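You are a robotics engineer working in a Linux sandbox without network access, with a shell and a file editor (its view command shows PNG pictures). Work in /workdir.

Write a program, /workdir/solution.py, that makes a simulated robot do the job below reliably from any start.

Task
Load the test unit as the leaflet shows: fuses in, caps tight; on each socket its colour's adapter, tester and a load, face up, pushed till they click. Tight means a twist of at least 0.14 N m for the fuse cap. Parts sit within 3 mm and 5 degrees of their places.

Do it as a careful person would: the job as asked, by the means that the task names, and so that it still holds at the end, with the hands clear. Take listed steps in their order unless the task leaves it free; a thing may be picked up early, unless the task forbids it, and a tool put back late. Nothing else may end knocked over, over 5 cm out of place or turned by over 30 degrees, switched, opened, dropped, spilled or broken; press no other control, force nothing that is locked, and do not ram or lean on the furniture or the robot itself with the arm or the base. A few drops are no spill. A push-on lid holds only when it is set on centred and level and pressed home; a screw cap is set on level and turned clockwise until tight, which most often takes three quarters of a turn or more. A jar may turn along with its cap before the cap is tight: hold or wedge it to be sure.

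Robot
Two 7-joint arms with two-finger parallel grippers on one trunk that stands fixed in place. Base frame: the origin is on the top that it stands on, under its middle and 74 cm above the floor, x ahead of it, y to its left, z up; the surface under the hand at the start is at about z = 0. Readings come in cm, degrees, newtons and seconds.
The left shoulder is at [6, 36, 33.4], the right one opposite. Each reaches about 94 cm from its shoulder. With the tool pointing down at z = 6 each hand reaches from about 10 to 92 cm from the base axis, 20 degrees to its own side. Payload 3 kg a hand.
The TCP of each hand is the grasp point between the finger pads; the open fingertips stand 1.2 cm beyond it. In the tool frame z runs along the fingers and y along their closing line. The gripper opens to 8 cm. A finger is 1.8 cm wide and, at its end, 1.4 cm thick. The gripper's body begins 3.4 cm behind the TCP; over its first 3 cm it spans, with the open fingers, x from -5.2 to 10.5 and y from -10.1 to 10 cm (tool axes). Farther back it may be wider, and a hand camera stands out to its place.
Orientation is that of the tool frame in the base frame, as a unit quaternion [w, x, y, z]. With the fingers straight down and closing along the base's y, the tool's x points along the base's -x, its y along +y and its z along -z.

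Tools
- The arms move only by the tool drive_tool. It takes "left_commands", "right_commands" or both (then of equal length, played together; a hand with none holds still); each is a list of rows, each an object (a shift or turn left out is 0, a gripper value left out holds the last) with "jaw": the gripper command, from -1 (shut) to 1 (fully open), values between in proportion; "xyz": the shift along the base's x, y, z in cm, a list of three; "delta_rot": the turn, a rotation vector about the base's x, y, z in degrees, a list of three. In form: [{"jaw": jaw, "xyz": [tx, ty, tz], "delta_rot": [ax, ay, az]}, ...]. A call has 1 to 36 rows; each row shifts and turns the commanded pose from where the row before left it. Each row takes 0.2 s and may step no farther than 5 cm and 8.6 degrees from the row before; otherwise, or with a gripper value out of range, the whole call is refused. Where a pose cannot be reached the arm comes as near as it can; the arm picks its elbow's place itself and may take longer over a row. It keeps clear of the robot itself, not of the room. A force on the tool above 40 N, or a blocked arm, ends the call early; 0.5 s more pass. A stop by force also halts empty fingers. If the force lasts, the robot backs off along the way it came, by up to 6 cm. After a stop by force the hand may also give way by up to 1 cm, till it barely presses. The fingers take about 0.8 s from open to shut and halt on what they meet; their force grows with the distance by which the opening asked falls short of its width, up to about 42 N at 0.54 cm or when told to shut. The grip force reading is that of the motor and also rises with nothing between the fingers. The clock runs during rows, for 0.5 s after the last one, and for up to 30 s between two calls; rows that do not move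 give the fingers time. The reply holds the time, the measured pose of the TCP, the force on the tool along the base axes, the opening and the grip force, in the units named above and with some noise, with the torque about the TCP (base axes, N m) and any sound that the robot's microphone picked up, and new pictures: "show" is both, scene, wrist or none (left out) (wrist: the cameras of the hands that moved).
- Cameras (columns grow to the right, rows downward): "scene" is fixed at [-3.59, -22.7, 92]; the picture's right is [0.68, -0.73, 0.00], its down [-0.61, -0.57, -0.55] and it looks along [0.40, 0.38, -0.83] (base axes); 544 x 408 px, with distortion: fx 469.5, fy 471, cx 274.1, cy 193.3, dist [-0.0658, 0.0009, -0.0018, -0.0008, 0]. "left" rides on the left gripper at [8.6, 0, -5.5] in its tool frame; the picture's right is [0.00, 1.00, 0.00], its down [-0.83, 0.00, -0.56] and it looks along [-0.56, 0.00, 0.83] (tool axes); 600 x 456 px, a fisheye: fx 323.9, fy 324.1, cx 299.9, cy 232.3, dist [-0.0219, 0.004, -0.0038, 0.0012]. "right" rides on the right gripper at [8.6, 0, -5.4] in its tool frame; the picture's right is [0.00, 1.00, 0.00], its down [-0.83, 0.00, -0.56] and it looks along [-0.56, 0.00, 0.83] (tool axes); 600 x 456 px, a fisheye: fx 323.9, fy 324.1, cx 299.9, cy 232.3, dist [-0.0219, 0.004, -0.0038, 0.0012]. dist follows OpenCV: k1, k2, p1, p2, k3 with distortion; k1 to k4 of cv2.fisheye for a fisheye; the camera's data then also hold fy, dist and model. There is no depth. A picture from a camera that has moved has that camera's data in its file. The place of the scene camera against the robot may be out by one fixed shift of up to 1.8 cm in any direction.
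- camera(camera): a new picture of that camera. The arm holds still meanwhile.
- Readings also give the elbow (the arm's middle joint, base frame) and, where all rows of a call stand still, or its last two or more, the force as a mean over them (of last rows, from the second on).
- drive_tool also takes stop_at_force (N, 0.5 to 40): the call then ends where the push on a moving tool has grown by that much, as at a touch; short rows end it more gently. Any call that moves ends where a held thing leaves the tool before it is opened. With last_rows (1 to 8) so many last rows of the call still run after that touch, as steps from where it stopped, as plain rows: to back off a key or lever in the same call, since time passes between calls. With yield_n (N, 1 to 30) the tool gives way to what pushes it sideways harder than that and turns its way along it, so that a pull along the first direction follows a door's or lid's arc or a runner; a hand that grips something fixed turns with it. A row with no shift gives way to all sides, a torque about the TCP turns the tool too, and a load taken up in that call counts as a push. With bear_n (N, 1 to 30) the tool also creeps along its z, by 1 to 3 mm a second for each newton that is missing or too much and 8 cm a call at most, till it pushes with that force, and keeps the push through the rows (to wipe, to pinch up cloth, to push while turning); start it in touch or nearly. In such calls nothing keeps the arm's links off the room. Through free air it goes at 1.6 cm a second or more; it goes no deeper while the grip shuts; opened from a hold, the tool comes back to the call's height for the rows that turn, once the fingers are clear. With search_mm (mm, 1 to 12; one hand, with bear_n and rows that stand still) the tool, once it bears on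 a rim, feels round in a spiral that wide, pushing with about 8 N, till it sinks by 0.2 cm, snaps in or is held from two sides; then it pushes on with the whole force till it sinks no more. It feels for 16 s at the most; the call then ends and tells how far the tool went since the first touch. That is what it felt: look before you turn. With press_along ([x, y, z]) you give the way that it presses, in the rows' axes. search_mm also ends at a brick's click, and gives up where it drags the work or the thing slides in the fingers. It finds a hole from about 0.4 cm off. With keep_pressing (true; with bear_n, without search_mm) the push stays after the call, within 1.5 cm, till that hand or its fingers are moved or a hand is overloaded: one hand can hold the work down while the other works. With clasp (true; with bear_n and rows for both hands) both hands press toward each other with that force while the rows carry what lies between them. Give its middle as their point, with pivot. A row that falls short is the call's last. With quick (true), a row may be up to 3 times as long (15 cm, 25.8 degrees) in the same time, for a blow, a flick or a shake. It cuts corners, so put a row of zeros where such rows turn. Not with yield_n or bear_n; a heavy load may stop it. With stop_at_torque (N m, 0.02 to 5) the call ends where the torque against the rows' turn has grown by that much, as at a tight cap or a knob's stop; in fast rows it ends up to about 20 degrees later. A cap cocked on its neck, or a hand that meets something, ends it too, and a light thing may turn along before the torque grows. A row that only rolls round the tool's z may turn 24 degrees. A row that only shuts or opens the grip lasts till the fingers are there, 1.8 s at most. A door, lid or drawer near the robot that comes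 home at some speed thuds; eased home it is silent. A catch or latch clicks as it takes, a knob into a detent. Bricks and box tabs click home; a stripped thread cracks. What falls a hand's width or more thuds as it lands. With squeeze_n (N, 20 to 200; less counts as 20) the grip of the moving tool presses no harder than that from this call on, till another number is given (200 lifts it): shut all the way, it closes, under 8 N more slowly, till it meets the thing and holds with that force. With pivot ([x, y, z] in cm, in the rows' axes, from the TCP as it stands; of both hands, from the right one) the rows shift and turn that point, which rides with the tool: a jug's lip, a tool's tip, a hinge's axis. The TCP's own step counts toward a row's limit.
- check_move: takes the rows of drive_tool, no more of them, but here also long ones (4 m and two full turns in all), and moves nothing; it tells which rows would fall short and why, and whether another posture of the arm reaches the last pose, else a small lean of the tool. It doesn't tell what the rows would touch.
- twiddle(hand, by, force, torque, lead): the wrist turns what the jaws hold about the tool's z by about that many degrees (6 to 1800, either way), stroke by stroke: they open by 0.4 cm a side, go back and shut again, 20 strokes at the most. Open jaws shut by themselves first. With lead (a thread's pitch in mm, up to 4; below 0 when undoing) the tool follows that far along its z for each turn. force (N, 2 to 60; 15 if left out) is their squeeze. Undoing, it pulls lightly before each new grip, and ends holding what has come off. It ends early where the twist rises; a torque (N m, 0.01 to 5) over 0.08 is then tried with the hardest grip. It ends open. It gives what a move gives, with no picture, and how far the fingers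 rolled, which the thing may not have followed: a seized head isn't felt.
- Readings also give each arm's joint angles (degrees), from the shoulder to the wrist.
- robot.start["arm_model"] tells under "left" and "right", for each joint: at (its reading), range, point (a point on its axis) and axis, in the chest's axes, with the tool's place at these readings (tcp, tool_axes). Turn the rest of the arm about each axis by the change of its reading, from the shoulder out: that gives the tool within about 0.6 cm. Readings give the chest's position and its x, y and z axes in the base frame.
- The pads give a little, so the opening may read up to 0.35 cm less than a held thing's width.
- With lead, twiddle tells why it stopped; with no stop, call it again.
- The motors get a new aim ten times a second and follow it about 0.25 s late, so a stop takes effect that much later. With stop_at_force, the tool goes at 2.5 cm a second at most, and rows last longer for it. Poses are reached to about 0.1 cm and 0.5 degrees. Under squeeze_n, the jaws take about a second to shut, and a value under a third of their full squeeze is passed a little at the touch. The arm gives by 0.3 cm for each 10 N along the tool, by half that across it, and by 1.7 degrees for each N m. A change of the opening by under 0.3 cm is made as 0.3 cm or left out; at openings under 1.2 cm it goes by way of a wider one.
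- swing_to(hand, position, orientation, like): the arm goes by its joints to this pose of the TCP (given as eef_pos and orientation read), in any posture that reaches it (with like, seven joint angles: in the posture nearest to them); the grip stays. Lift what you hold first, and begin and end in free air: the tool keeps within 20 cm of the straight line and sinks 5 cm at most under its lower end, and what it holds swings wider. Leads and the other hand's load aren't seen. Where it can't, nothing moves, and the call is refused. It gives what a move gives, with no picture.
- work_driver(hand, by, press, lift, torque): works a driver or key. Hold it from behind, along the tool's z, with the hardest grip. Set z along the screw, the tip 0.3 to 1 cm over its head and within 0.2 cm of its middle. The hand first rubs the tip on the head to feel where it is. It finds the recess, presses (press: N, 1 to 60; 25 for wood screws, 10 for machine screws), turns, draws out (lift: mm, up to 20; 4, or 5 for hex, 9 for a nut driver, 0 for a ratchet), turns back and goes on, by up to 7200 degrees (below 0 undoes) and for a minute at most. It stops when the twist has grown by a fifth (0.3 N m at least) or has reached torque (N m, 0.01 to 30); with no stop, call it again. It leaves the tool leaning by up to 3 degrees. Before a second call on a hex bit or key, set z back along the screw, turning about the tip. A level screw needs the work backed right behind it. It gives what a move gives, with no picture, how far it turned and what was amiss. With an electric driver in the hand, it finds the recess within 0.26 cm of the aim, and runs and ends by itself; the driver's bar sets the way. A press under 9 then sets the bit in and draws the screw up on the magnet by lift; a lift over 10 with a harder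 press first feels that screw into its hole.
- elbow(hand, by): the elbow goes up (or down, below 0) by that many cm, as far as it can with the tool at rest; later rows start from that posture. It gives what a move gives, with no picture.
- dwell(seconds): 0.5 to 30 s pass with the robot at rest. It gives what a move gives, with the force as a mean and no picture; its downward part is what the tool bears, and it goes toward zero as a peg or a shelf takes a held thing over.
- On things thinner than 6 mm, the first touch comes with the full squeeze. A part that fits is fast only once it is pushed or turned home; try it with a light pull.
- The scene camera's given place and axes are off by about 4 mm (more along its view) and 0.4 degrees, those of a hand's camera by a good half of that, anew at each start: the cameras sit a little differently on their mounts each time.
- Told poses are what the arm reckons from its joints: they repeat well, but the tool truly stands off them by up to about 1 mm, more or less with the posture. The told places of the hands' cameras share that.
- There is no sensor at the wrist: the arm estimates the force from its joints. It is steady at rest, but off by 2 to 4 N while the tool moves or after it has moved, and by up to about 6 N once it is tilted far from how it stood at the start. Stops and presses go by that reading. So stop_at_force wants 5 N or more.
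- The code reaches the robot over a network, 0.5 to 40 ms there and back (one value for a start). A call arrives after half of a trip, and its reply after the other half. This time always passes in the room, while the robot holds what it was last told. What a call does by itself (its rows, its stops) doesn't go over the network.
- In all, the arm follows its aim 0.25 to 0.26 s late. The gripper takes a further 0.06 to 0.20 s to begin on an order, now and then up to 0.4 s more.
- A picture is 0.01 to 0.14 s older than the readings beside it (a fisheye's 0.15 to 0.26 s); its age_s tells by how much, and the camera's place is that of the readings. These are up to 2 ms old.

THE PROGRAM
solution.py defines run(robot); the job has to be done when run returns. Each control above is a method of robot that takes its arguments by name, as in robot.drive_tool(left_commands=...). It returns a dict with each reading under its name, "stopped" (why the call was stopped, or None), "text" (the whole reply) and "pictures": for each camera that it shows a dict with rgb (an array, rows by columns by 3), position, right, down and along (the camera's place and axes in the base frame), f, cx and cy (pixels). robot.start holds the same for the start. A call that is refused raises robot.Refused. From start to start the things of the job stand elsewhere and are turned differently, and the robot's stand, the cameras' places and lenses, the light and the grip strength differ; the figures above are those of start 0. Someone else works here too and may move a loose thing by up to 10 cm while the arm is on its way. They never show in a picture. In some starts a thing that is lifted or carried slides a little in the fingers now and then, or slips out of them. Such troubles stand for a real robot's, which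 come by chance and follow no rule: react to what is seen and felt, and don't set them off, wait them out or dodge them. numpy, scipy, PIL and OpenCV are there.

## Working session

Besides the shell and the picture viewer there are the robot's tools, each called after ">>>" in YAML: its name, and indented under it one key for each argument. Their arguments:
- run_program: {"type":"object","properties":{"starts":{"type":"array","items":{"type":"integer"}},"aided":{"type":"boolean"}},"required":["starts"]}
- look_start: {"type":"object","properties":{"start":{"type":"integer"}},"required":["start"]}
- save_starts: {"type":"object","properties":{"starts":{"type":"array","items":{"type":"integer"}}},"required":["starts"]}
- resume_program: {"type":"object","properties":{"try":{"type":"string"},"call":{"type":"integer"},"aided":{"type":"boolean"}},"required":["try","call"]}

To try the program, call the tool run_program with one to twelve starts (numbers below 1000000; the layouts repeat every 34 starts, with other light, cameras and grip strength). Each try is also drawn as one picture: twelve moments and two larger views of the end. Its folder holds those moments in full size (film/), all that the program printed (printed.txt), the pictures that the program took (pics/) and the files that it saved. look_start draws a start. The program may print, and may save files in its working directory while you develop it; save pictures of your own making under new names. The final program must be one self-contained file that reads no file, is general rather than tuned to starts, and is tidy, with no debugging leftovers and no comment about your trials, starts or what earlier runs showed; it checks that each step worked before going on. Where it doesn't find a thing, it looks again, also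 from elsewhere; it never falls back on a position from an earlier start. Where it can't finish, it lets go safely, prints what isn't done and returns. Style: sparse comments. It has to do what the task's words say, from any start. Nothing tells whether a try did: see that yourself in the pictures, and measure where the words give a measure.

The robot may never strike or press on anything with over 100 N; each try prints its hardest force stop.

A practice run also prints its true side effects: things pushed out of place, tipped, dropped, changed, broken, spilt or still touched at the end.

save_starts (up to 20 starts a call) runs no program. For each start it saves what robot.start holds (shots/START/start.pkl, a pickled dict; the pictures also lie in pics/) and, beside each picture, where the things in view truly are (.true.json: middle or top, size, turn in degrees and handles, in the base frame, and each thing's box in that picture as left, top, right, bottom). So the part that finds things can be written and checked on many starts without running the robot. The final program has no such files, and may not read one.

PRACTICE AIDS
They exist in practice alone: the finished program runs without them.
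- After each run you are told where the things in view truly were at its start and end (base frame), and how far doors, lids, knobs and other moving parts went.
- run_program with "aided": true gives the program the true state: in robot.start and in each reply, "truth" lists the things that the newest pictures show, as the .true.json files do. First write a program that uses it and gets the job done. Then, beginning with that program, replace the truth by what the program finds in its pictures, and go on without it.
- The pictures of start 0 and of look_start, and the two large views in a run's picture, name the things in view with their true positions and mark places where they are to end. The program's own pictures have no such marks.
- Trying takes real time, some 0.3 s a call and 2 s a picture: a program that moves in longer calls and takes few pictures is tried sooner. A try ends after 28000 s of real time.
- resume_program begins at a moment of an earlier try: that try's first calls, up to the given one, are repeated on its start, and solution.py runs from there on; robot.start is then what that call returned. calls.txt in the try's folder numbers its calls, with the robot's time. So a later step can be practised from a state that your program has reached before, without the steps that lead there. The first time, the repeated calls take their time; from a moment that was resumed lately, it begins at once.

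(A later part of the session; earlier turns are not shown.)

>>> run_program:
  starts: [150,151,152,153,154,155,156,157,158,159]

```text
start 150: the program ran to its end; ended at 1205 s after 912 calls; force stops 0; side effects: none; picture: runs/067_start150/film.png
truly, at the start (base frame, cm): cartridge fuse middle [33.9, -12.4, 1.9], turned 121.0 degrees; cartridge fuse middle [37.9, -7.0, 1.9], turned 91.0 degrees; cartridge fuse middle [44.1, -34.3, 1.9], turned -13.0 degrees; cartridge fuse middle [30.0, -23.4, 1.9], turned 107.0 degrees; power adapter middle [37.5, -0.3, 1.6], turned -89.0 degrees; usb tester middle [26.0, -53.0, 0.8], turned -100.0 degrees; load resistor middle [24.0, -42.8, 1.0], turned -105.0 degrees; fuse cap middle [13.5, -20.8, 1.4], turned 166.0 degrees; power adapter middle [28.1, 0.8, 1.6], turned -90.0 degrees; usb tester middle [26.4, -27.6, 0.8], turned -98.0 degrees; load resistor middle [40.1, -53.7, 1.0], turned -92.0 degrees; fuse cap middle [31.5, -16.9, 1.4], turned 118.0 degrees; power adapter middle [38.4, 7.0, 1.6], turned -87.0 degrees; usb tester middle [45.1, -48.8, 0.8], turned -91.0 degrees; load resistor middle [48.6, -41.7, 1.0], turned -83.0 degrees; fuse cap middle [35.6, -23.8, 1.4], turned 32.0 degrees
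truly, at the end (base frame, cm): cartridge fuse middle [49.7, -8.7, 6.1], turned 94.0 degrees; cartridge fuse middle [49.7, -23.7, 6.1], turned 91.0 degrees; cartridge fuse middle [49.7, -31.2, 6.1], turned -53.0 degrees; cartridge fuse middle [49.7, -16.2, 6.1], turned 77.0 degrees; power adapter middle [43.3, -8.7, 3.2], turned -90.0 degrees; usb tester middle [37.7, -8.8, 3.1], turned -90.0 degrees; load resistor middle [32.8, -8.8, 3.1], turned -90.0 degrees; fuse cap middle [49.7, -23.7, 7.2], turned 77.0 degrees; power adapter middle [43.3, -16.2, 3.2], turned -90.0 degrees; usb tester middle [37.7, -16.3, 3.1], turned -90.0 degrees; load resistor middle [32.8, -23.8, 3.1], turned -90.0 degrees; fuse cap middle [49.7, -8.7, 7.2], turned 118.0 degrees; power adapter middle [43.3, -23.7, 3.2], turned -90.0 degrees; usb tester middle [37.7, -23.8, 3.1], turned -90.0 degrees; load resistor middle [32.8, -31.3, 3.0], turned -90.0 degrees; fuse cap middle [49.7, -16.2, 7.2], turned 18.0 degrees
green channel, cap: the cap is not where it was
yellow channel, load: the load is not all the way home
The test unit is loaded.

start 151: the program ran to its end; ended at 1184 s after 880 calls; force stops 0; side effects: none; picture: runs/067_start151/film.png
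truly, at the start (base frame, cm): cartridge fuse middle [25.9, -26.7, 1.9], turned -63.0 degrees; cartridge fuse middle [22.9, 8.6, 2.1], turned -99.0 degrees; cartridge fuse middle [43.8, -23.2, 1.9], turned 55.0 degrees; cartridge fuse middle [16.8, -14.1, 1.9], turned 10.0 degrees; power adapter middle [38.0, -1.2, 1.6], turned -81.0 degrees; usb tester middle [26.6, -49.4, 0.8], turned -109.0 degrees; load resistor middle [21.8, -43.9, 1.0], turned -90.0 degrees; fuse cap middle [34.5, -18.1, 1.4], turned -85.0 degrees; power adapter middle [27.6, 0.7, 1.6], turned -89.0 degrees; usb tester middle [33.1, -27.1, 0.8], turned -69.0 degrees; load resistor middle [35.5, -53.1, 1.0], turned -91.0 degrees; fuse cap middle [34.5, -13.6, 1.4], turned 91.0 degrees; power adapter middle [38.4, 7.0, 1.6], turned -87.0 degrees; usb tester middle [22.8, -32.3, 0.8], turned -72.0 degrees; load resistor middle [44.5, -40.9, 1.0], turned -86.0 degrees; fuse cap middle [48.5, 3.8, 1.4], turned -20.0 degrees
truly, at the end (base frame, cm): cartridge fuse middle [49.7, -31.3, 6.1], turned 56.0 degrees; power adapter middle [43.3, -8.8, 3.2], turned -90.0 degrees; usb tester middle [37.7, -8.7, 3.2], turned -90.0 degrees; load resistor middle [32.8, -16.3, 3.1], turned -90.0 degrees; fuse cap middle [49.7, -23.7, 7.2], turned -101.0 degrees; power adapter middle [43.3, -16.3, 3.2], turned -90.0 degrees; usb tester middle [37.7, -16.3, 3.2], turned -90.0 degrees; load resistor middle [32.8, -23.8, 3.1], turned -90.0 degrees; fuse cap middle [49.7, -16.2, 7.2], turned 48.0 degrees; power adapter middle [43.3, -23.7, 3.2], turned -90.0 degrees; usb tester middle [37.7, -23.8, 3.2], turned -90.0 degrees; load resistor middle [32.8, -31.3, 3.1], turned -90.0 degrees; fuse cap middle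 [49.7, -31.2, 7.2], turned 39.0 degrees; power adapter middle [43.3, -31.3, 3.2], turned -90.0 degrees; usb tester middle [37.7, -31.3, 3.2], turned -90.0 degrees; load resistor middle [32.8, -8.8, 3.1], turned -90.0 degrees
red channel, load: the load is not where it was
The test unit is loaded.

start 152: the program ran to its end; ended at 1129 s after 860 calls; force stops 0; side effects: none; picture: runs/067_start152/film.png
truly, at the start (base frame, cm): cartridge fuse middle [12.8, -13.4, 1.9], turned 150.0 degrees; cartridge fuse middle [26.2, -23.7, 1.9], turned -123.0 degrees; cartridge fuse middle [43.0, -12.4, 1.9], turned 65.0 degrees; cartridge fuse middle [43.0, -15.7, 1.9], turned -59.0 degrees; power adapter middle [38.0, 0.0, 1.6], turned -96.0 degrees; usb tester middle [22.0, -51.5, 0.8], turned -92.0 degrees; load resistor middle [25.7, -43.7, 1.0], turned -84.0 degrees; fuse cap middle [16.3, -22.8, 1.4], turned -43.0 degrees; power adapter middle [28.6, 0.0, 1.6], turned -94.0 degrees; usb tester middle [18.3, -28.9, 0.8], turned -113.0 degrees; load resistor middle [33.9, -49.3, 1.0], turned -118.0 degrees; fuse cap middle [15.7, -1.7, 1.4], turned -76.0 degrees; power adapter middle [38.9, 6.8, 1.6], turned -84.0 degrees; usb tester middle [36.3, -43.0, 0.8], turned -86.0 degrees; load resistor middle [34.5, -31.0, 1.0], turned -75.0 degrees; fuse cap middle [60.0, 11.6, 1.4], turned -115.0 degrees
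truly, at the end (base frame, cm): cartridge fuse middle [49.7, -8.7, 6.1], turned -106.0 degrees; cartridge fuse middle [49.7, -23.7, 6.1], turned 65.0 degrees; cartridge fuse middle [49.8, -31.3, 6.1], turned -59.0 degrees; power adapter middle [43.3, -8.7, 3.2], turned -90.0 degrees; usb tester middle [37.7, -8.7, 3.1], turned -90.0 degrees; load resistor middle [32.8, -8.8, 3.1], turned -90.0 degrees; fuse cap middle [49.7, -31.2, 7.2], turned -118.0 degrees; power adapter middle [43.3, -16.2, 3.2], turned -90.0 degrees; usb tester middle [37.7, -16.3, 3.2], turned -90.0 degrees; load resistor middle [32.8, -23.8, 3.2], turned -90.0 degrees; fuse cap middle [49.7, -8.7, 7.2], turned -105.0 degrees; power adapter middle [43.3, -23.7, 3.2], turned -90.0 degrees; usb tester middle [37.7, -23.8, 3.2], turned -90.0 degrees; load resistor middle [32.8, -16.3, 3.1], turned -90.0 degrees; fuse cap middle [49.7, -16.2, 7.2], turned -55.0 degrees; power adapter middle [43.3, -31.2, 3.2], turned -90.0 degrees
The test unit is loaded.

start 153: the program ran to its end; ended at 1302 s after 972 calls; force stops 0; side effects: none; picture: runs/067_start153/film.png
truly, at the start (base frame, cm): cartridge fuse middle [16.6, -22.5, 1.9], turned 121.0 degrees; cartridge fuse middle [15.3, -3.5, 1.9], turned -136.0 degrees; cartridge fuse middle [27.6, -13.4, 1.9], turned 135.0 degrees; cartridge fuse middle [37.9, -14.9, 1.9], turned 74.0 degrees; power adapter middle [37.1, 0.2, 1.6], turned -86.0 degrees; usb tester middle [28.2, -48.1, 0.8], turned -93.0 degrees; load resistor middle [18.0, -34.9, 1.0], turned -90.0 degrees; power adapter middle [28.6, 0.0, 1.6], turned -94.0 degrees; usb tester middle [21.9, -40.5, 0.8], turned -69.0 degrees; load resistor middle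 [43.7, -53.1, 1.0], turned -102.0 degrees; fuse cap middle [42.9, -21.3, 1.4], turned 108.0 degrees; power adapter middle [38.4, 7.0, 1.6], turned -87.0 degrees; usb tester middle [46.1, -44.1, 0.8], turned -63.0 degrees; load resistor middle [40.1, -28.5, 1.0], turned -96.0 degrees; fuse cap middle [29.9, -22.2, 1.4], turned 44.0 degrees; power adapter middle [29.0, 7.2, 1.6], turned -93.0 degrees
truly, at the end (base frame, cm): cartridge fuse middle [49.7, -23.8, 6.1], turned 74.0 degrees; power adapter middle [43.3, -8.8, 3.2], turned -90.0 degrees; usb tester middle [37.7, -8.8, 3.1], turned -90.0 degrees; load resistor middle [32.8, -31.3, 3.1], turned -90.0 degrees; fuse cap middle [49.7, -23.7, 7.2], turned 99.0 degrees; power adapter middle [43.3, -16.2, 3.2], turned -90.0 degrees; usb tester middle [37.7, -16.3, 3.2], turned -90.0 degrees; load resistor middle [32.8, -23.8, 3.1], turned -90.0 degrees; fuse cap middle [49.7, -31.2, 7.2], turned 106.0 degrees; power adapter middle [43.3, -23.7, 3.2], turned -90.0 degrees; usb tester middle [37.7, -23.8, 3.1], turned -90.0 degrees; load resistor middle [32.8, -16.2, 3.1], turned -90.0 degrees; fuse cap middle [49.7, -8.7, 7.2], turned 44.0 degrees; power adapter middle [43.3, -31.2, 3.2], turned -90.0 degrees; usb tester middle [37.7, -31.3, 3.2], turned -90.0 degrees; load resistor middle [32.8, -8.8, 3.1], turned -90.0 degrees
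yellow channel, tester: the yellow tester slipped out
yellow channel, load: the load is not all the way home
The test unit is loaded.

start 154: the program ran to its end; ended at 1830 s after 1198 calls; force stops 0; side effects: none; picture: runs/067_start154/film.png
truly, at the start (base frame, cm): cartridge fuse middle [29.3, 30.8, 1.9], turned -76.0 degrees; cartridge fuse middle [27.7, 27.3, 1.9], turned 117.0 degrees; cartridge fuse middle [43.0, 28.0, 1.9], turned 58.0 degrees; cartridge fuse middle [32.4, 33.1, 1.9], turned 81.0 degrees; power adapter middle [37.8, 49.8, 1.6], turned -91.0 degrees; usb tester middle [24.2, 3.1, 0.8], turned -106.0 degrees; load resistor middle [17.1, 18.5, 1.0], turned -64.0 degrees; fuse cap middle [38.0, 42.3, 1.4], turned 73.0 degrees; power adapter middle [28.9, 50.0, 1.6], turned -96.0 degrees; usb tester middle [21.0, 12.3, 0.8], turned -110.0 degrees; load resistor middle [36.4, 1.8, 1.0], turned -83.0 degrees; fuse cap middle [12.5, 50.4, 1.4], turned 86.0 degrees; power adapter middle [38.4, 56.2, 1.6], turned -92.0 degrees; usb tester middle [38.1, 7.2, 0.8], turned -82.0 degrees; load resistor middle [38.5, 18.0, 1.0], turned -101.0 degrees; fuse cap middle [52.0, 67.5, 1.4], turned 27.0 degrees
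truly, at the end (base frame, cm): cartridge fuse middle [49.7, 26.2, 6.1], turned 146.0 degrees; power adapter middle [43.3, 41.2, 3.2], turned -90.0 degrees; usb tester middle [37.7, 41.2, 3.2], turned -90.0 degrees; load resistor middle [32.8, 41.3, 3.2], turned -90.0 degrees; fuse cap middle [49.7, 33.8, 7.2], turned 73.0 degrees; power adapter middle [43.3, 33.8, 3.2], turned -90.0 degrees; usb tester middle [37.7, 33.8, 3.1], turned -90.0 degrees; load resistor middle [32.8, 33.8, 3.1], turned -90.0 degrees; fuse cap middle [12.5, 50.4, 1.4], turned 86.0 degrees; power adapter middle [43.3, 26.3, 3.2], turned -90.0 degrees; usb tester middle [37.7, 26.3, 3.1], turned -90.0 degrees; load resistor middle [32.8, 18.8, 3.0], turned -90.0 degrees; fuse cap middle [49.7, 41.3, 7.2], turned 13.0 degrees; power adapter middle [43.3, 18.8, 3.2], turned -90.0 degrees; usb tester middle [37.7, 18.8, 3.1], turned -90.0 degrees; load resistor middle [32.8, 26.3, 3.1], turned -90.0 degrees
green channel, fuse: the fuse is not in its place
green channel, fuse: no fuse was found
green channel, fuse: no fuse was found
green channel, fuse: no fuse was found
green channel, fuse: no fuse was found
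blue channel, adapter: the blue adapter is not where it was
red channel, load: the load slipped out
Not done: fuse of the green channel, cap of the green channel

start 155: the program ran to its end; ended at 1191 s after 890 calls; force stops 0; side effects: none; picture: runs/067_start155/film.png
truly, at the start (base frame, cm): cartridge fuse middle [25.0, 3.4, 1.9], turned 51.0 degrees; cartridge fuse middle [32.9, 15.6, 1.9], turned -125.0 degrees; cartridge fuse middle [36.3, 23.1, 1.9], turned 70.0 degrees; power adapter middle [38.5, 38.7, 1.6], turned -89.0 degrees; usb tester middle [27.0, -10.0, 0.8], turned -72.0 degrees; load resistor middle [34.0, 8.0, 1.0], turned -64.0 degrees; fuse cap middle [17.2, 2.8, 1.4], turned -14.0 degrees; power adapter middle [28.6, 40.0, 1.6], turned -94.0 degrees; usb tester middle [25.8, -3.9, 0.8], turned -92.0 degrees; load resistor middle [36.4, -10.0, 1.0], turned -116.0 degrees; fuse cap middle [13.9, -11.3, 1.4], turned 121.0 degrees; power adapter middle [38.4, 47.0, 1.6], turned -87.0 degrees; usb tester middle [35.0, -3.0, 0.8], turned -97.0 degrees; load resistor middle [46.5, -2.7, 1.0], turned -97.0 degrees; fuse cap middle [38.4, 16.2, 1.4], turned -22.0 degrees; power adapter middle [29.0, 47.2, 1.6], turned -93.0 degrees
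truly, at the end (base frame, cm): power adapter middle [43.3, 31.3, 3.2], turned -90.0 degrees; usb tester middle [37.7, 31.2, 3.2], turned -90.0 degrees; load resistor middle [32.8, 31.2, 3.1], turned -90.0 degrees; fuse cap middle [49.7, 23.8, 7.2], turned -14.0 degrees; power adapter middle [43.3, 23.8, 3.2], turned -90.0 degrees; usb tester middle [37.7, 23.7, 3.2], turned -90.0 degrees; load resistor middle [32.8, 16.3, 3.1], turned -90.0 degrees; fuse cap middle [49.7, 31.3, 7.2], turned 104.0 degrees; power adapter middle [43.3, 16.3, 3.2], turned -90.0 degrees; usb tester middle [37.7, 16.3, 3.1], turned -90.0 degrees; load resistor middle [32.8, 8.8, 3.1], turned -90.0 degrees; fuse cap middle [49.7, 16.3, 7.2], turned -22.0 degrees; power adapter middle [43.3, 8.8, 3.2], turned -90.0 degrees; usb tester middle [37.7, 8.8, 3.2], turned -90.0 degrees; load resistor middle [32.8, 23.7, 3.1], turned -90.0 degrees; fuse cap middle [49.7, 8.8, 7.2], turned 108.0 degrees
The test unit is loaded.

start 156: the program ran to its end; ended at 1315 s after 955 calls; force stops 0; side effects: none; picture: runs/067_start156/film.png
truly, at the start (base frame, cm): cartridge fuse middle [34.2, 13.9, 1.9], turned -96.0 degrees; cartridge fuse middle [29.2, 33.2, 1.9], turned -110.0 degrees; cartridge fuse middle [16.8, 29.9, 1.9], turned 46.0 degrees; cartridge fuse middle [12.7, 19.8, 1.9], turned 15.0 degrees; power adapter middle [37.5, 38.9, 1.6], turned -86.0 degrees; usb tester middle [14.5, 3.4, 0.8], turned -106.0 degrees; load resistor middle [24.6, 9.6, 1.0], turned -116.0 degrees; fuse cap middle [36.5, 20.0, 1.4], turned -90.0 degrees; power adapter middle [28.6, 40.0, 1.6], turned -94.0 degrees; usb tester middle [25.3, -2.4, 0.8], turned -79.0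 degrees; load resistor middle [33.6, -9.9, 1.0], turned -99.0 degrees; fuse cap middle [41.4, 9.5, 1.4], turned -169.0 degrees; power adapter middle [38.7, 45.9, 1.6], turned -84.0 degrees; usb tester middle [35.9, -2.8, 0.8], turned -98.0 degrees; load resistor middle [47.0, -2.0, 1.0], turned -75.0 degrees; fuse cap middle [43.9, 59.1, 1.4], turned 77.0 degrees
truly, at the end (base frame, cm): power adapter middle [43.3, 31.3, 3.2], turned -90.0 degrees; usb tester middle [37.7, 31.2, 3.2], turned -90.0 degrees; load resistor middle [32.8, 31.2, 3.2], turned -90.0 degrees; fuse cap middle [49.7, 23.8, 7.2], turned -90.0 degrees; power adapter middle [43.3, 23.8, 3.2], turned -90.0 degrees; usb tester middle [37.7, 23.8, 3.2], turned -90.0 degrees; load resistor middle [32.8, 23.8, 3.1], turned -90.0 degrees; fuse cap middle [49.7, 8.8, 7.2], turned 11.0 degrees; power adapter middle [43.3, 16.3, 3.2], turned -90.0 degrees; usb tester middle [37.7, 16.2, 3.2], turned -90.0 degrees; load resistor middle [32.8, 8.8, 3.1], turned -90.0 degrees; fuse cap middle [49.7, 31.3, 7.2], turned 93.0 degrees; power adapter middle [43.3, 8.8, 3.2], turned -90.0 degrees; usb tester middle [37.7, 8.8, 3.1], turned -90.0 degrees; load resistor middle [32.8, 16.2, 3.2], turned -90.0 degrees; fuse cap middle [49.7, 16.3, 7.2], turned -35.0 degrees
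blue channel, cap: the cap is not where it was
yellow channel, tester: the yellow tester is not where it was
The test unit is loaded.

start 157: the program ran to its end; ended at 1213 s after 891 calls; force stops 0; side effects: none; picture: runs/067_start157/film.png
truly, at the start (base frame, cm): cartridge fuse middle [41.2, 37.6, 1.9], turned -152.0 degrees; cartridge fuse middle [31.6, 13.3, 1.9], turned 69.0 degrees; cartridge fuse middle [32.9, 40.1, 1.9], turned -16.0 degrees; cartridge fuse middle [34.7, 34.4, 1.9], turned -176.0 degrees; power adapter middle [38.1, 50.7, 1.6], turned -90.0 degrees; usb tester middle [23.1, 2.1, 0.8], turned -86.0 degrees; load resistor middle [26.4, 6.7, 1.0], turned -87.0 degrees; fuse cap middle [15.5, 49.7, 1.4], turned 42.0 degrees; power adapter middle [28.6, 50.0, 1.6], turned -94.0 degrees; usb tester middle [22.6, 19.1, 0.8], turned -72.0 degrees; load resistor middle [35.8, -2.3, 1.0], turned -110.0 degrees; fuse cap middle [10.1, 11.2, 1.4], turned 91.0 degrees; power adapter middle [38.2, 56.9, 1.6], turned -88.0 degrees; usb tester middle [43.1, 8.1, 0.8], turned -87.0 degrees; load resistor middle [39.3, 20.7, 1.0], turned -102.0 degrees; fuse cap middle [40.5, 26.9, 1.4], turned 70.0 degrees
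truly, at the end (base frame, cm): power adapter middle [43.3, 41.3, 3.2], turned -90.0 degrees; usb tester middle [37.7, 41.2, 3.1], turned -90.0 degrees; load resistor middle [32.8, 41.2, 3.1], turned -90.0 degrees; fuse cap middle [49.7, 18.8, 7.2], turned 11.0 degrees; power adapter middle [43.3, 33.8, 3.2], turned -90.0 degrees; usb tester middle [37.7, 33.8, 3.2], turned -90.0 degrees; load resistor middle [32.8, 18.8, 3.1], turned -90.0 degrees; fuse cap middle [49.7, 26.3, 7.2], turned 105.0 degrees; power adapter middle [43.3, 26.3, 3.2], turned -90.0 degrees; usb tester middle [37.7, 26.3, 3.2], turned -90.0 degrees; load resistor middle [32.8, 33.8, 3.2], turned -90.0 degrees; fuse cap middle [49.7, 41.3, 7.2], turned 70.0 degrees; power adapter middle [43.3, 18.8, 3.2], turned -90.0 degrees; usb tester middle [37.7, 18.8, 3.2], turned -90.0 degrees; load resistor middle [32.8, 26.3, 3.2], turned -90.0 degrees; fuse cap middle [49.7, 33.8, 7.2], turned -21.0 degrees
The test unit is loaded.

start 158: the program ran to its end; ended at 1219 s after 922 calls; force stops 0; side effects: none; picture: runs/067_start158/film.png
truly, at the start (base frame, cm): cartridge fuse middle [39.3, -13.9, 1.9], turned 140.0 degrees; cartridge fuse middle [32.9, -21.3, 1.9], turned 40.0 degrees; cartridge fuse middle [43.8, -12.6, 1.9], turned -48.0 degrees; power adapter middle [38.2, -0.5, 1.6], turned -85.0 degrees; usb tester middle [23.7, -49.0, 0.8], turned -94.0 degrees; load resistor middle [23.4, -32.5, 1.0], turned -97.0 degrees; fuse cap middle [31.4, -17.2, 1.4], turned -167.0 degrees; power adapter middle [27.4, 0.3, 1.6], turned -90.0 degrees; usb tester middle [21.7, -37.9, 0.8], turned -104.0 degrees; load resistor middle [44.0, -53.9, 1.0], turned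 -100.0 degrees; fuse cap middle [26.1, -22.6, 1.4], turned 164.0 degrees; power adapter middle [38.5, 6.1, 1.6], turned -91.0 degrees; usb tester middle [34.6, -42.3, 0.8], turned -88.0 degrees; load resistor middle [43.4, -38.0, 1.0], turned -106.0 degrees; fuse cap middle [34.9, -8.9, 1.4], turned -67.0 degrees; power adapter middle [29.0, 7.2, 1.6], turned -93.0 degrees
truly, at the end (base frame, cm): cartridge fuse middle [49.7, -16.3, 6.1], turned 145.0 degrees; cartridge fuse middle [49.7, -8.7, 6.1], turned 127.0 degrees; cartridge fuse middle [49.7, -31.2, 6.1], turned -39.0 degrees; power adapter middle [43.3, -8.7, 3.2], turned -90.0 degrees; usb tester middle [37.7, -8.8, 3.1], turned -90.0 degrees; load resistor middle [32.8, -16.3, 3.1], turned -90.0 degrees; fuse cap middle [49.7, -8.7, 7.2], turned -167.0 degrees; power adapter middle [43.3, -16.2, 3.2], turned -90.0 degrees; usb tester middle [37.7, -16.3, 3.1], turned -90.0 degrees; load resistor middle [32.8, -31.3, 3.0], turned -90.0 degrees; fuse cap middle [49.7, -23.7, 7.2], turned -166.0 degrees; power adapter middle [43.3, -23.7, 3.2], turned -90.0 degrees; usb tester middle [37.7, -23.8, 3.1], turned -90.0 degrees; load resistor middle [32.8, -8.8, 3.1], turned -90.0 degrees; fuse cap middle [49.7, -16.2, 7.2], turned -67.0 degrees; power adapter middle [43.3, -31.2, 3.2], turned -90.0 degrees
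blue channel, load: the load slipped out
The test unit is loaded.

start 159: the program ran to its end; ended at 1269 s after 941 calls; force stops 0; side effects: none; picture: runs/067_start159/film.png
truly, at the start (base frame, cm): cartridge fuse middle [46.2, 54.1, 1.9], turned 105.0 degrees; cartridge fuse middle [29.6, 19.8, 1.9], turned 173.0 degrees; cartridge fuse middle [13.8, 20.9, 1.9], turned -116.0 degrees; cartridge fuse middle [44.5, 36.2, 1.9], turned 75.0 degrees; power adapter middle [37.9, 39.4, 1.6], turned -93.0 degrees; usb tester middle [21.0, -8.6, 0.8], turned -88.0 degrees; load resistor middle [14.4, 7.8, 1.0], turned -72.0 degrees; fuse cap middle [38.2, 23.2, 1.4], turned 122.0 degrees; power adapter middle [27.9, 40.6, 1.6], turned -98.0 degrees; usb tester middle [28.3, 11.4, 0.8], turned -54.0 degrees; load resistor middle [35.9, -10.3, 1.0], turned -63.0 degrees; fuse cap middle [42.6, 14.6, 1.4], turned 63.0 degrees; power adapter middle [37.8, 45.6, 1.6], turned -88.0 degrees; usb tester middle [31.9, -3.8, 0.8], turned -83.0 degrees; load resistor middle [43.0, -1.3, 1.0], turned -104.0 degrees; fuse cap middle [35.8, 14.2, 1.4], turned -134.0 degrees
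truly, at the end (base frame, cm): power adapter middle [43.3, 31.2, 3.2], turned -90.0 degrees; usb tester middle [37.7, 31.2, 3.1], turned -90.0 degrees; load resistor middle [32.8, 23.7, 3.1], turned -90.0 degrees; fuse cap middle [49.7, 31.3, 7.2], turned 121.0 degrees; power adapter middle [43.3, 23.7, 3.2], turned -90.0 degrees; usb tester middle [37.7, 23.7, 3.2], turned -90.0 degrees; load resistor middle [32.8, 16.3, 3.1], turned -90.0 degrees; fuse cap middle [49.7, 8.8, 7.2], turned 62.0 degrees; power adapter middle [43.3, 16.2, 3.2], turned -90.0 degrees; usb tester middle [37.7, 16.2, 3.1], turned -90.0 degrees; load resistor middle [32.8, 8.7, 3.0], turned -90.0 degrees; fuse cap middle [49.7, 23.8, 7.2], turned -133.0 degrees; power adapter middle [43.3, 8.7, 3.2], turned -90.0 degrees; usb tester middle [37.7, 8.7, 3.1], turned -90.0 degrees; load resistor middle [32.8, 31.2, 3.1], turned -90.0 degrees; fuse cap middle [49.7, 16.3, 7.2], turned 31.0 degrees
yellow channel, adapter: the yellow adapter slipped out
The test unit is loaded.
```

```bash
cd /workdir; cmp solution.py final_v11.py && echo same; timeout 40 python3 - <<'EOF'
import cv2,glob,numpy as np
t=[]
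for s in range(150,160):
    f=sorted(glob.glob(f'runs/067_start{s}/film/*.png'))[-1]
    i=cv2.resize(cv2.imread(f),(544,408)); cv2.putText(i,str(s),(8,28),0,1,(0,0,255),2); t.append(i)
P=sorted(glob.glob('runs/067_start154/pics/*_left.png'))
t+= [np.zeros_like(t[0])]*2
cv2.imwrite('v/g.png',np.vstack([np.hstack(t[k:k+4]) for k in (0,4,8)]))
u=[]
for f in P[10:30]:
    i=cv2.resize(cv2.imread(f),(400,304)); cv2.putText(i,f.split('/')[-1][:4],(8,24),0,.8,(0,0,255),2); u.append(i)
cv2.imwrite('v/h.png',np.vstack([np.hstack(u[k:k+5]) for k in range(0,20,5)]))
EOF
```

```text
same
```

View /workdir/v/g.png

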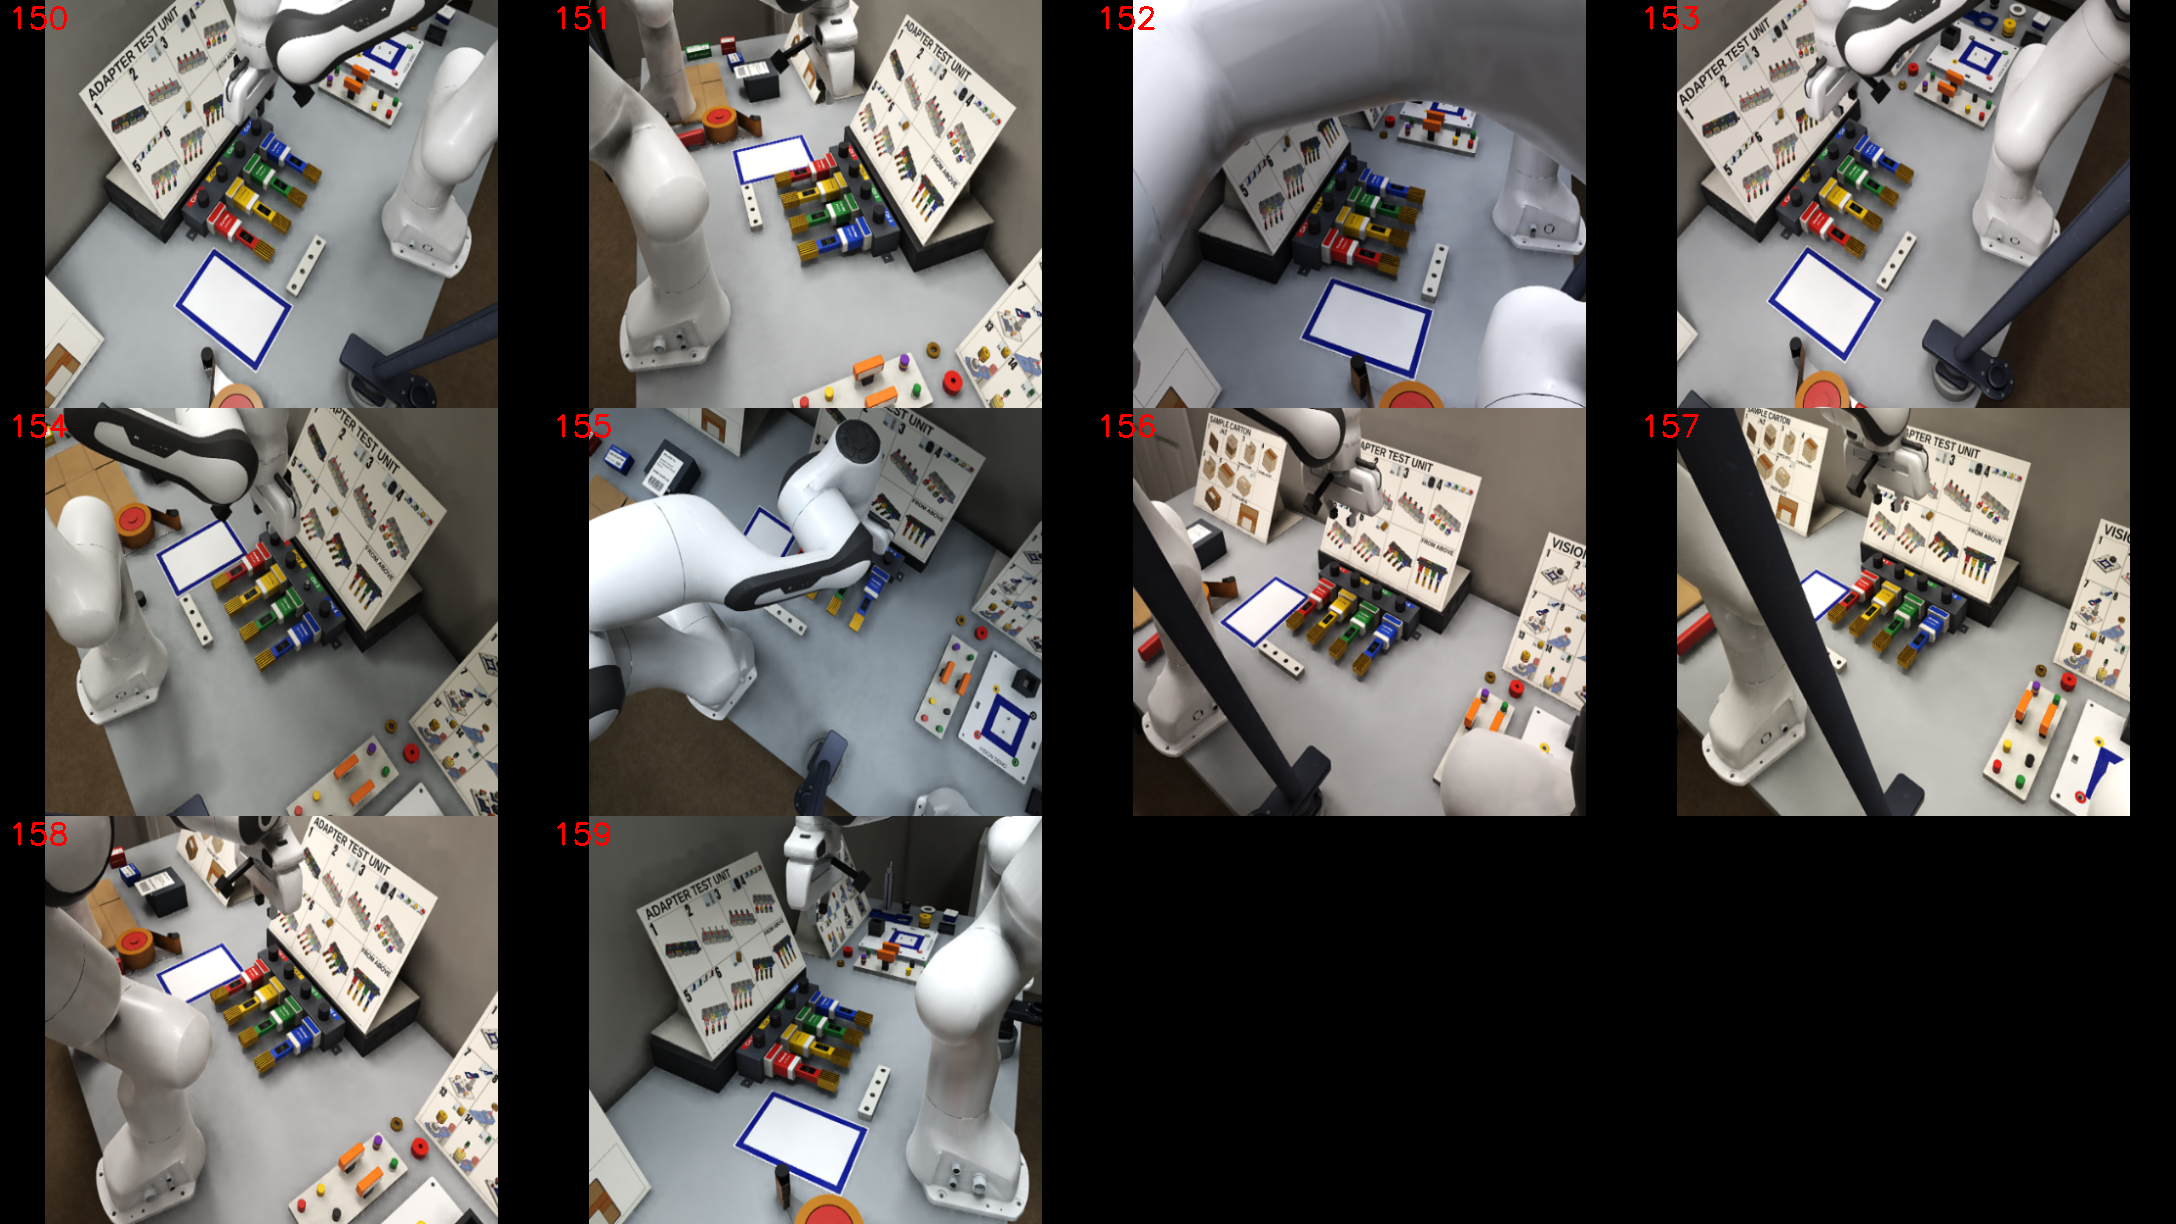

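View /workdir/v/h.png

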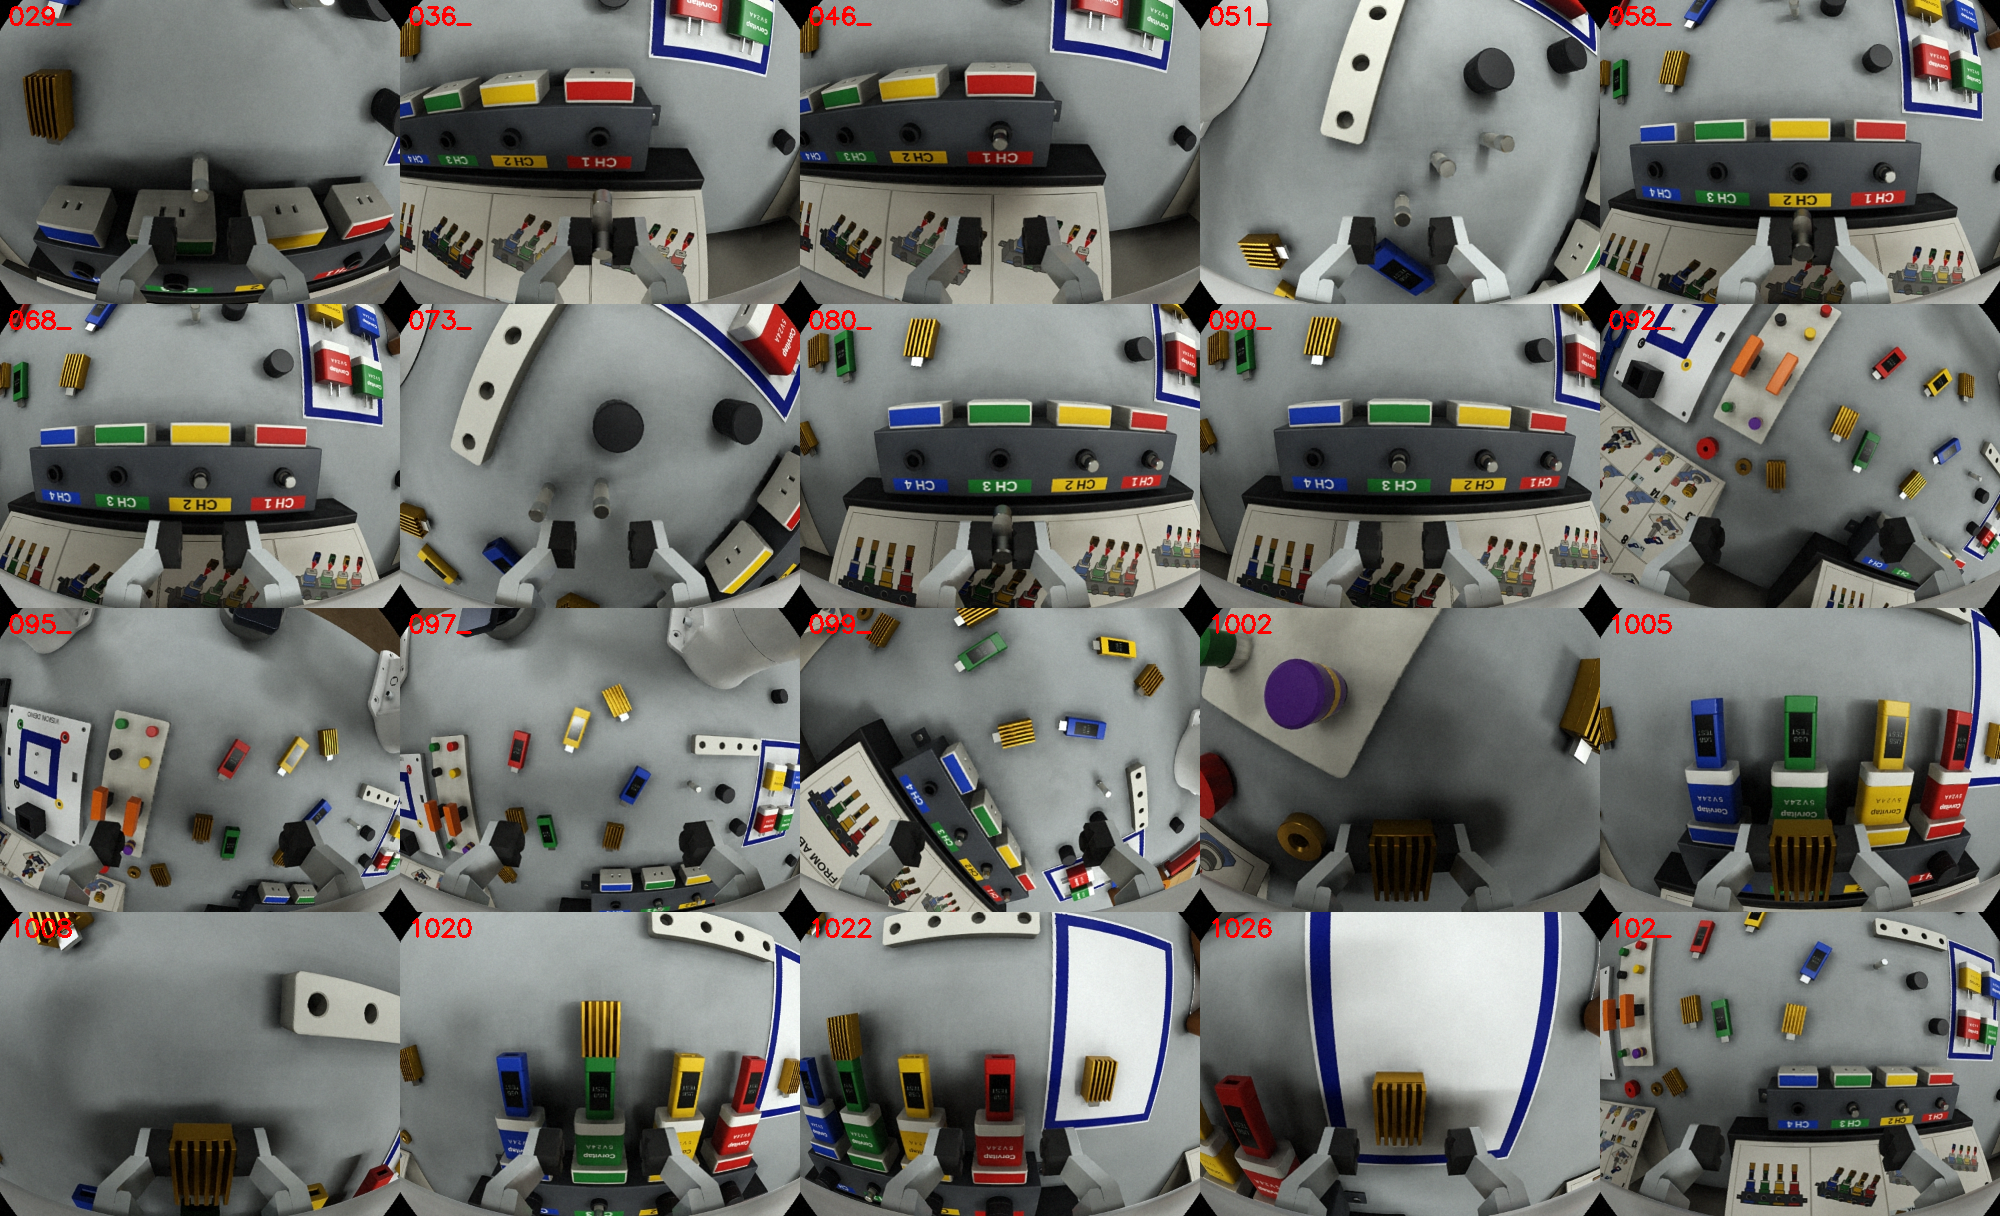

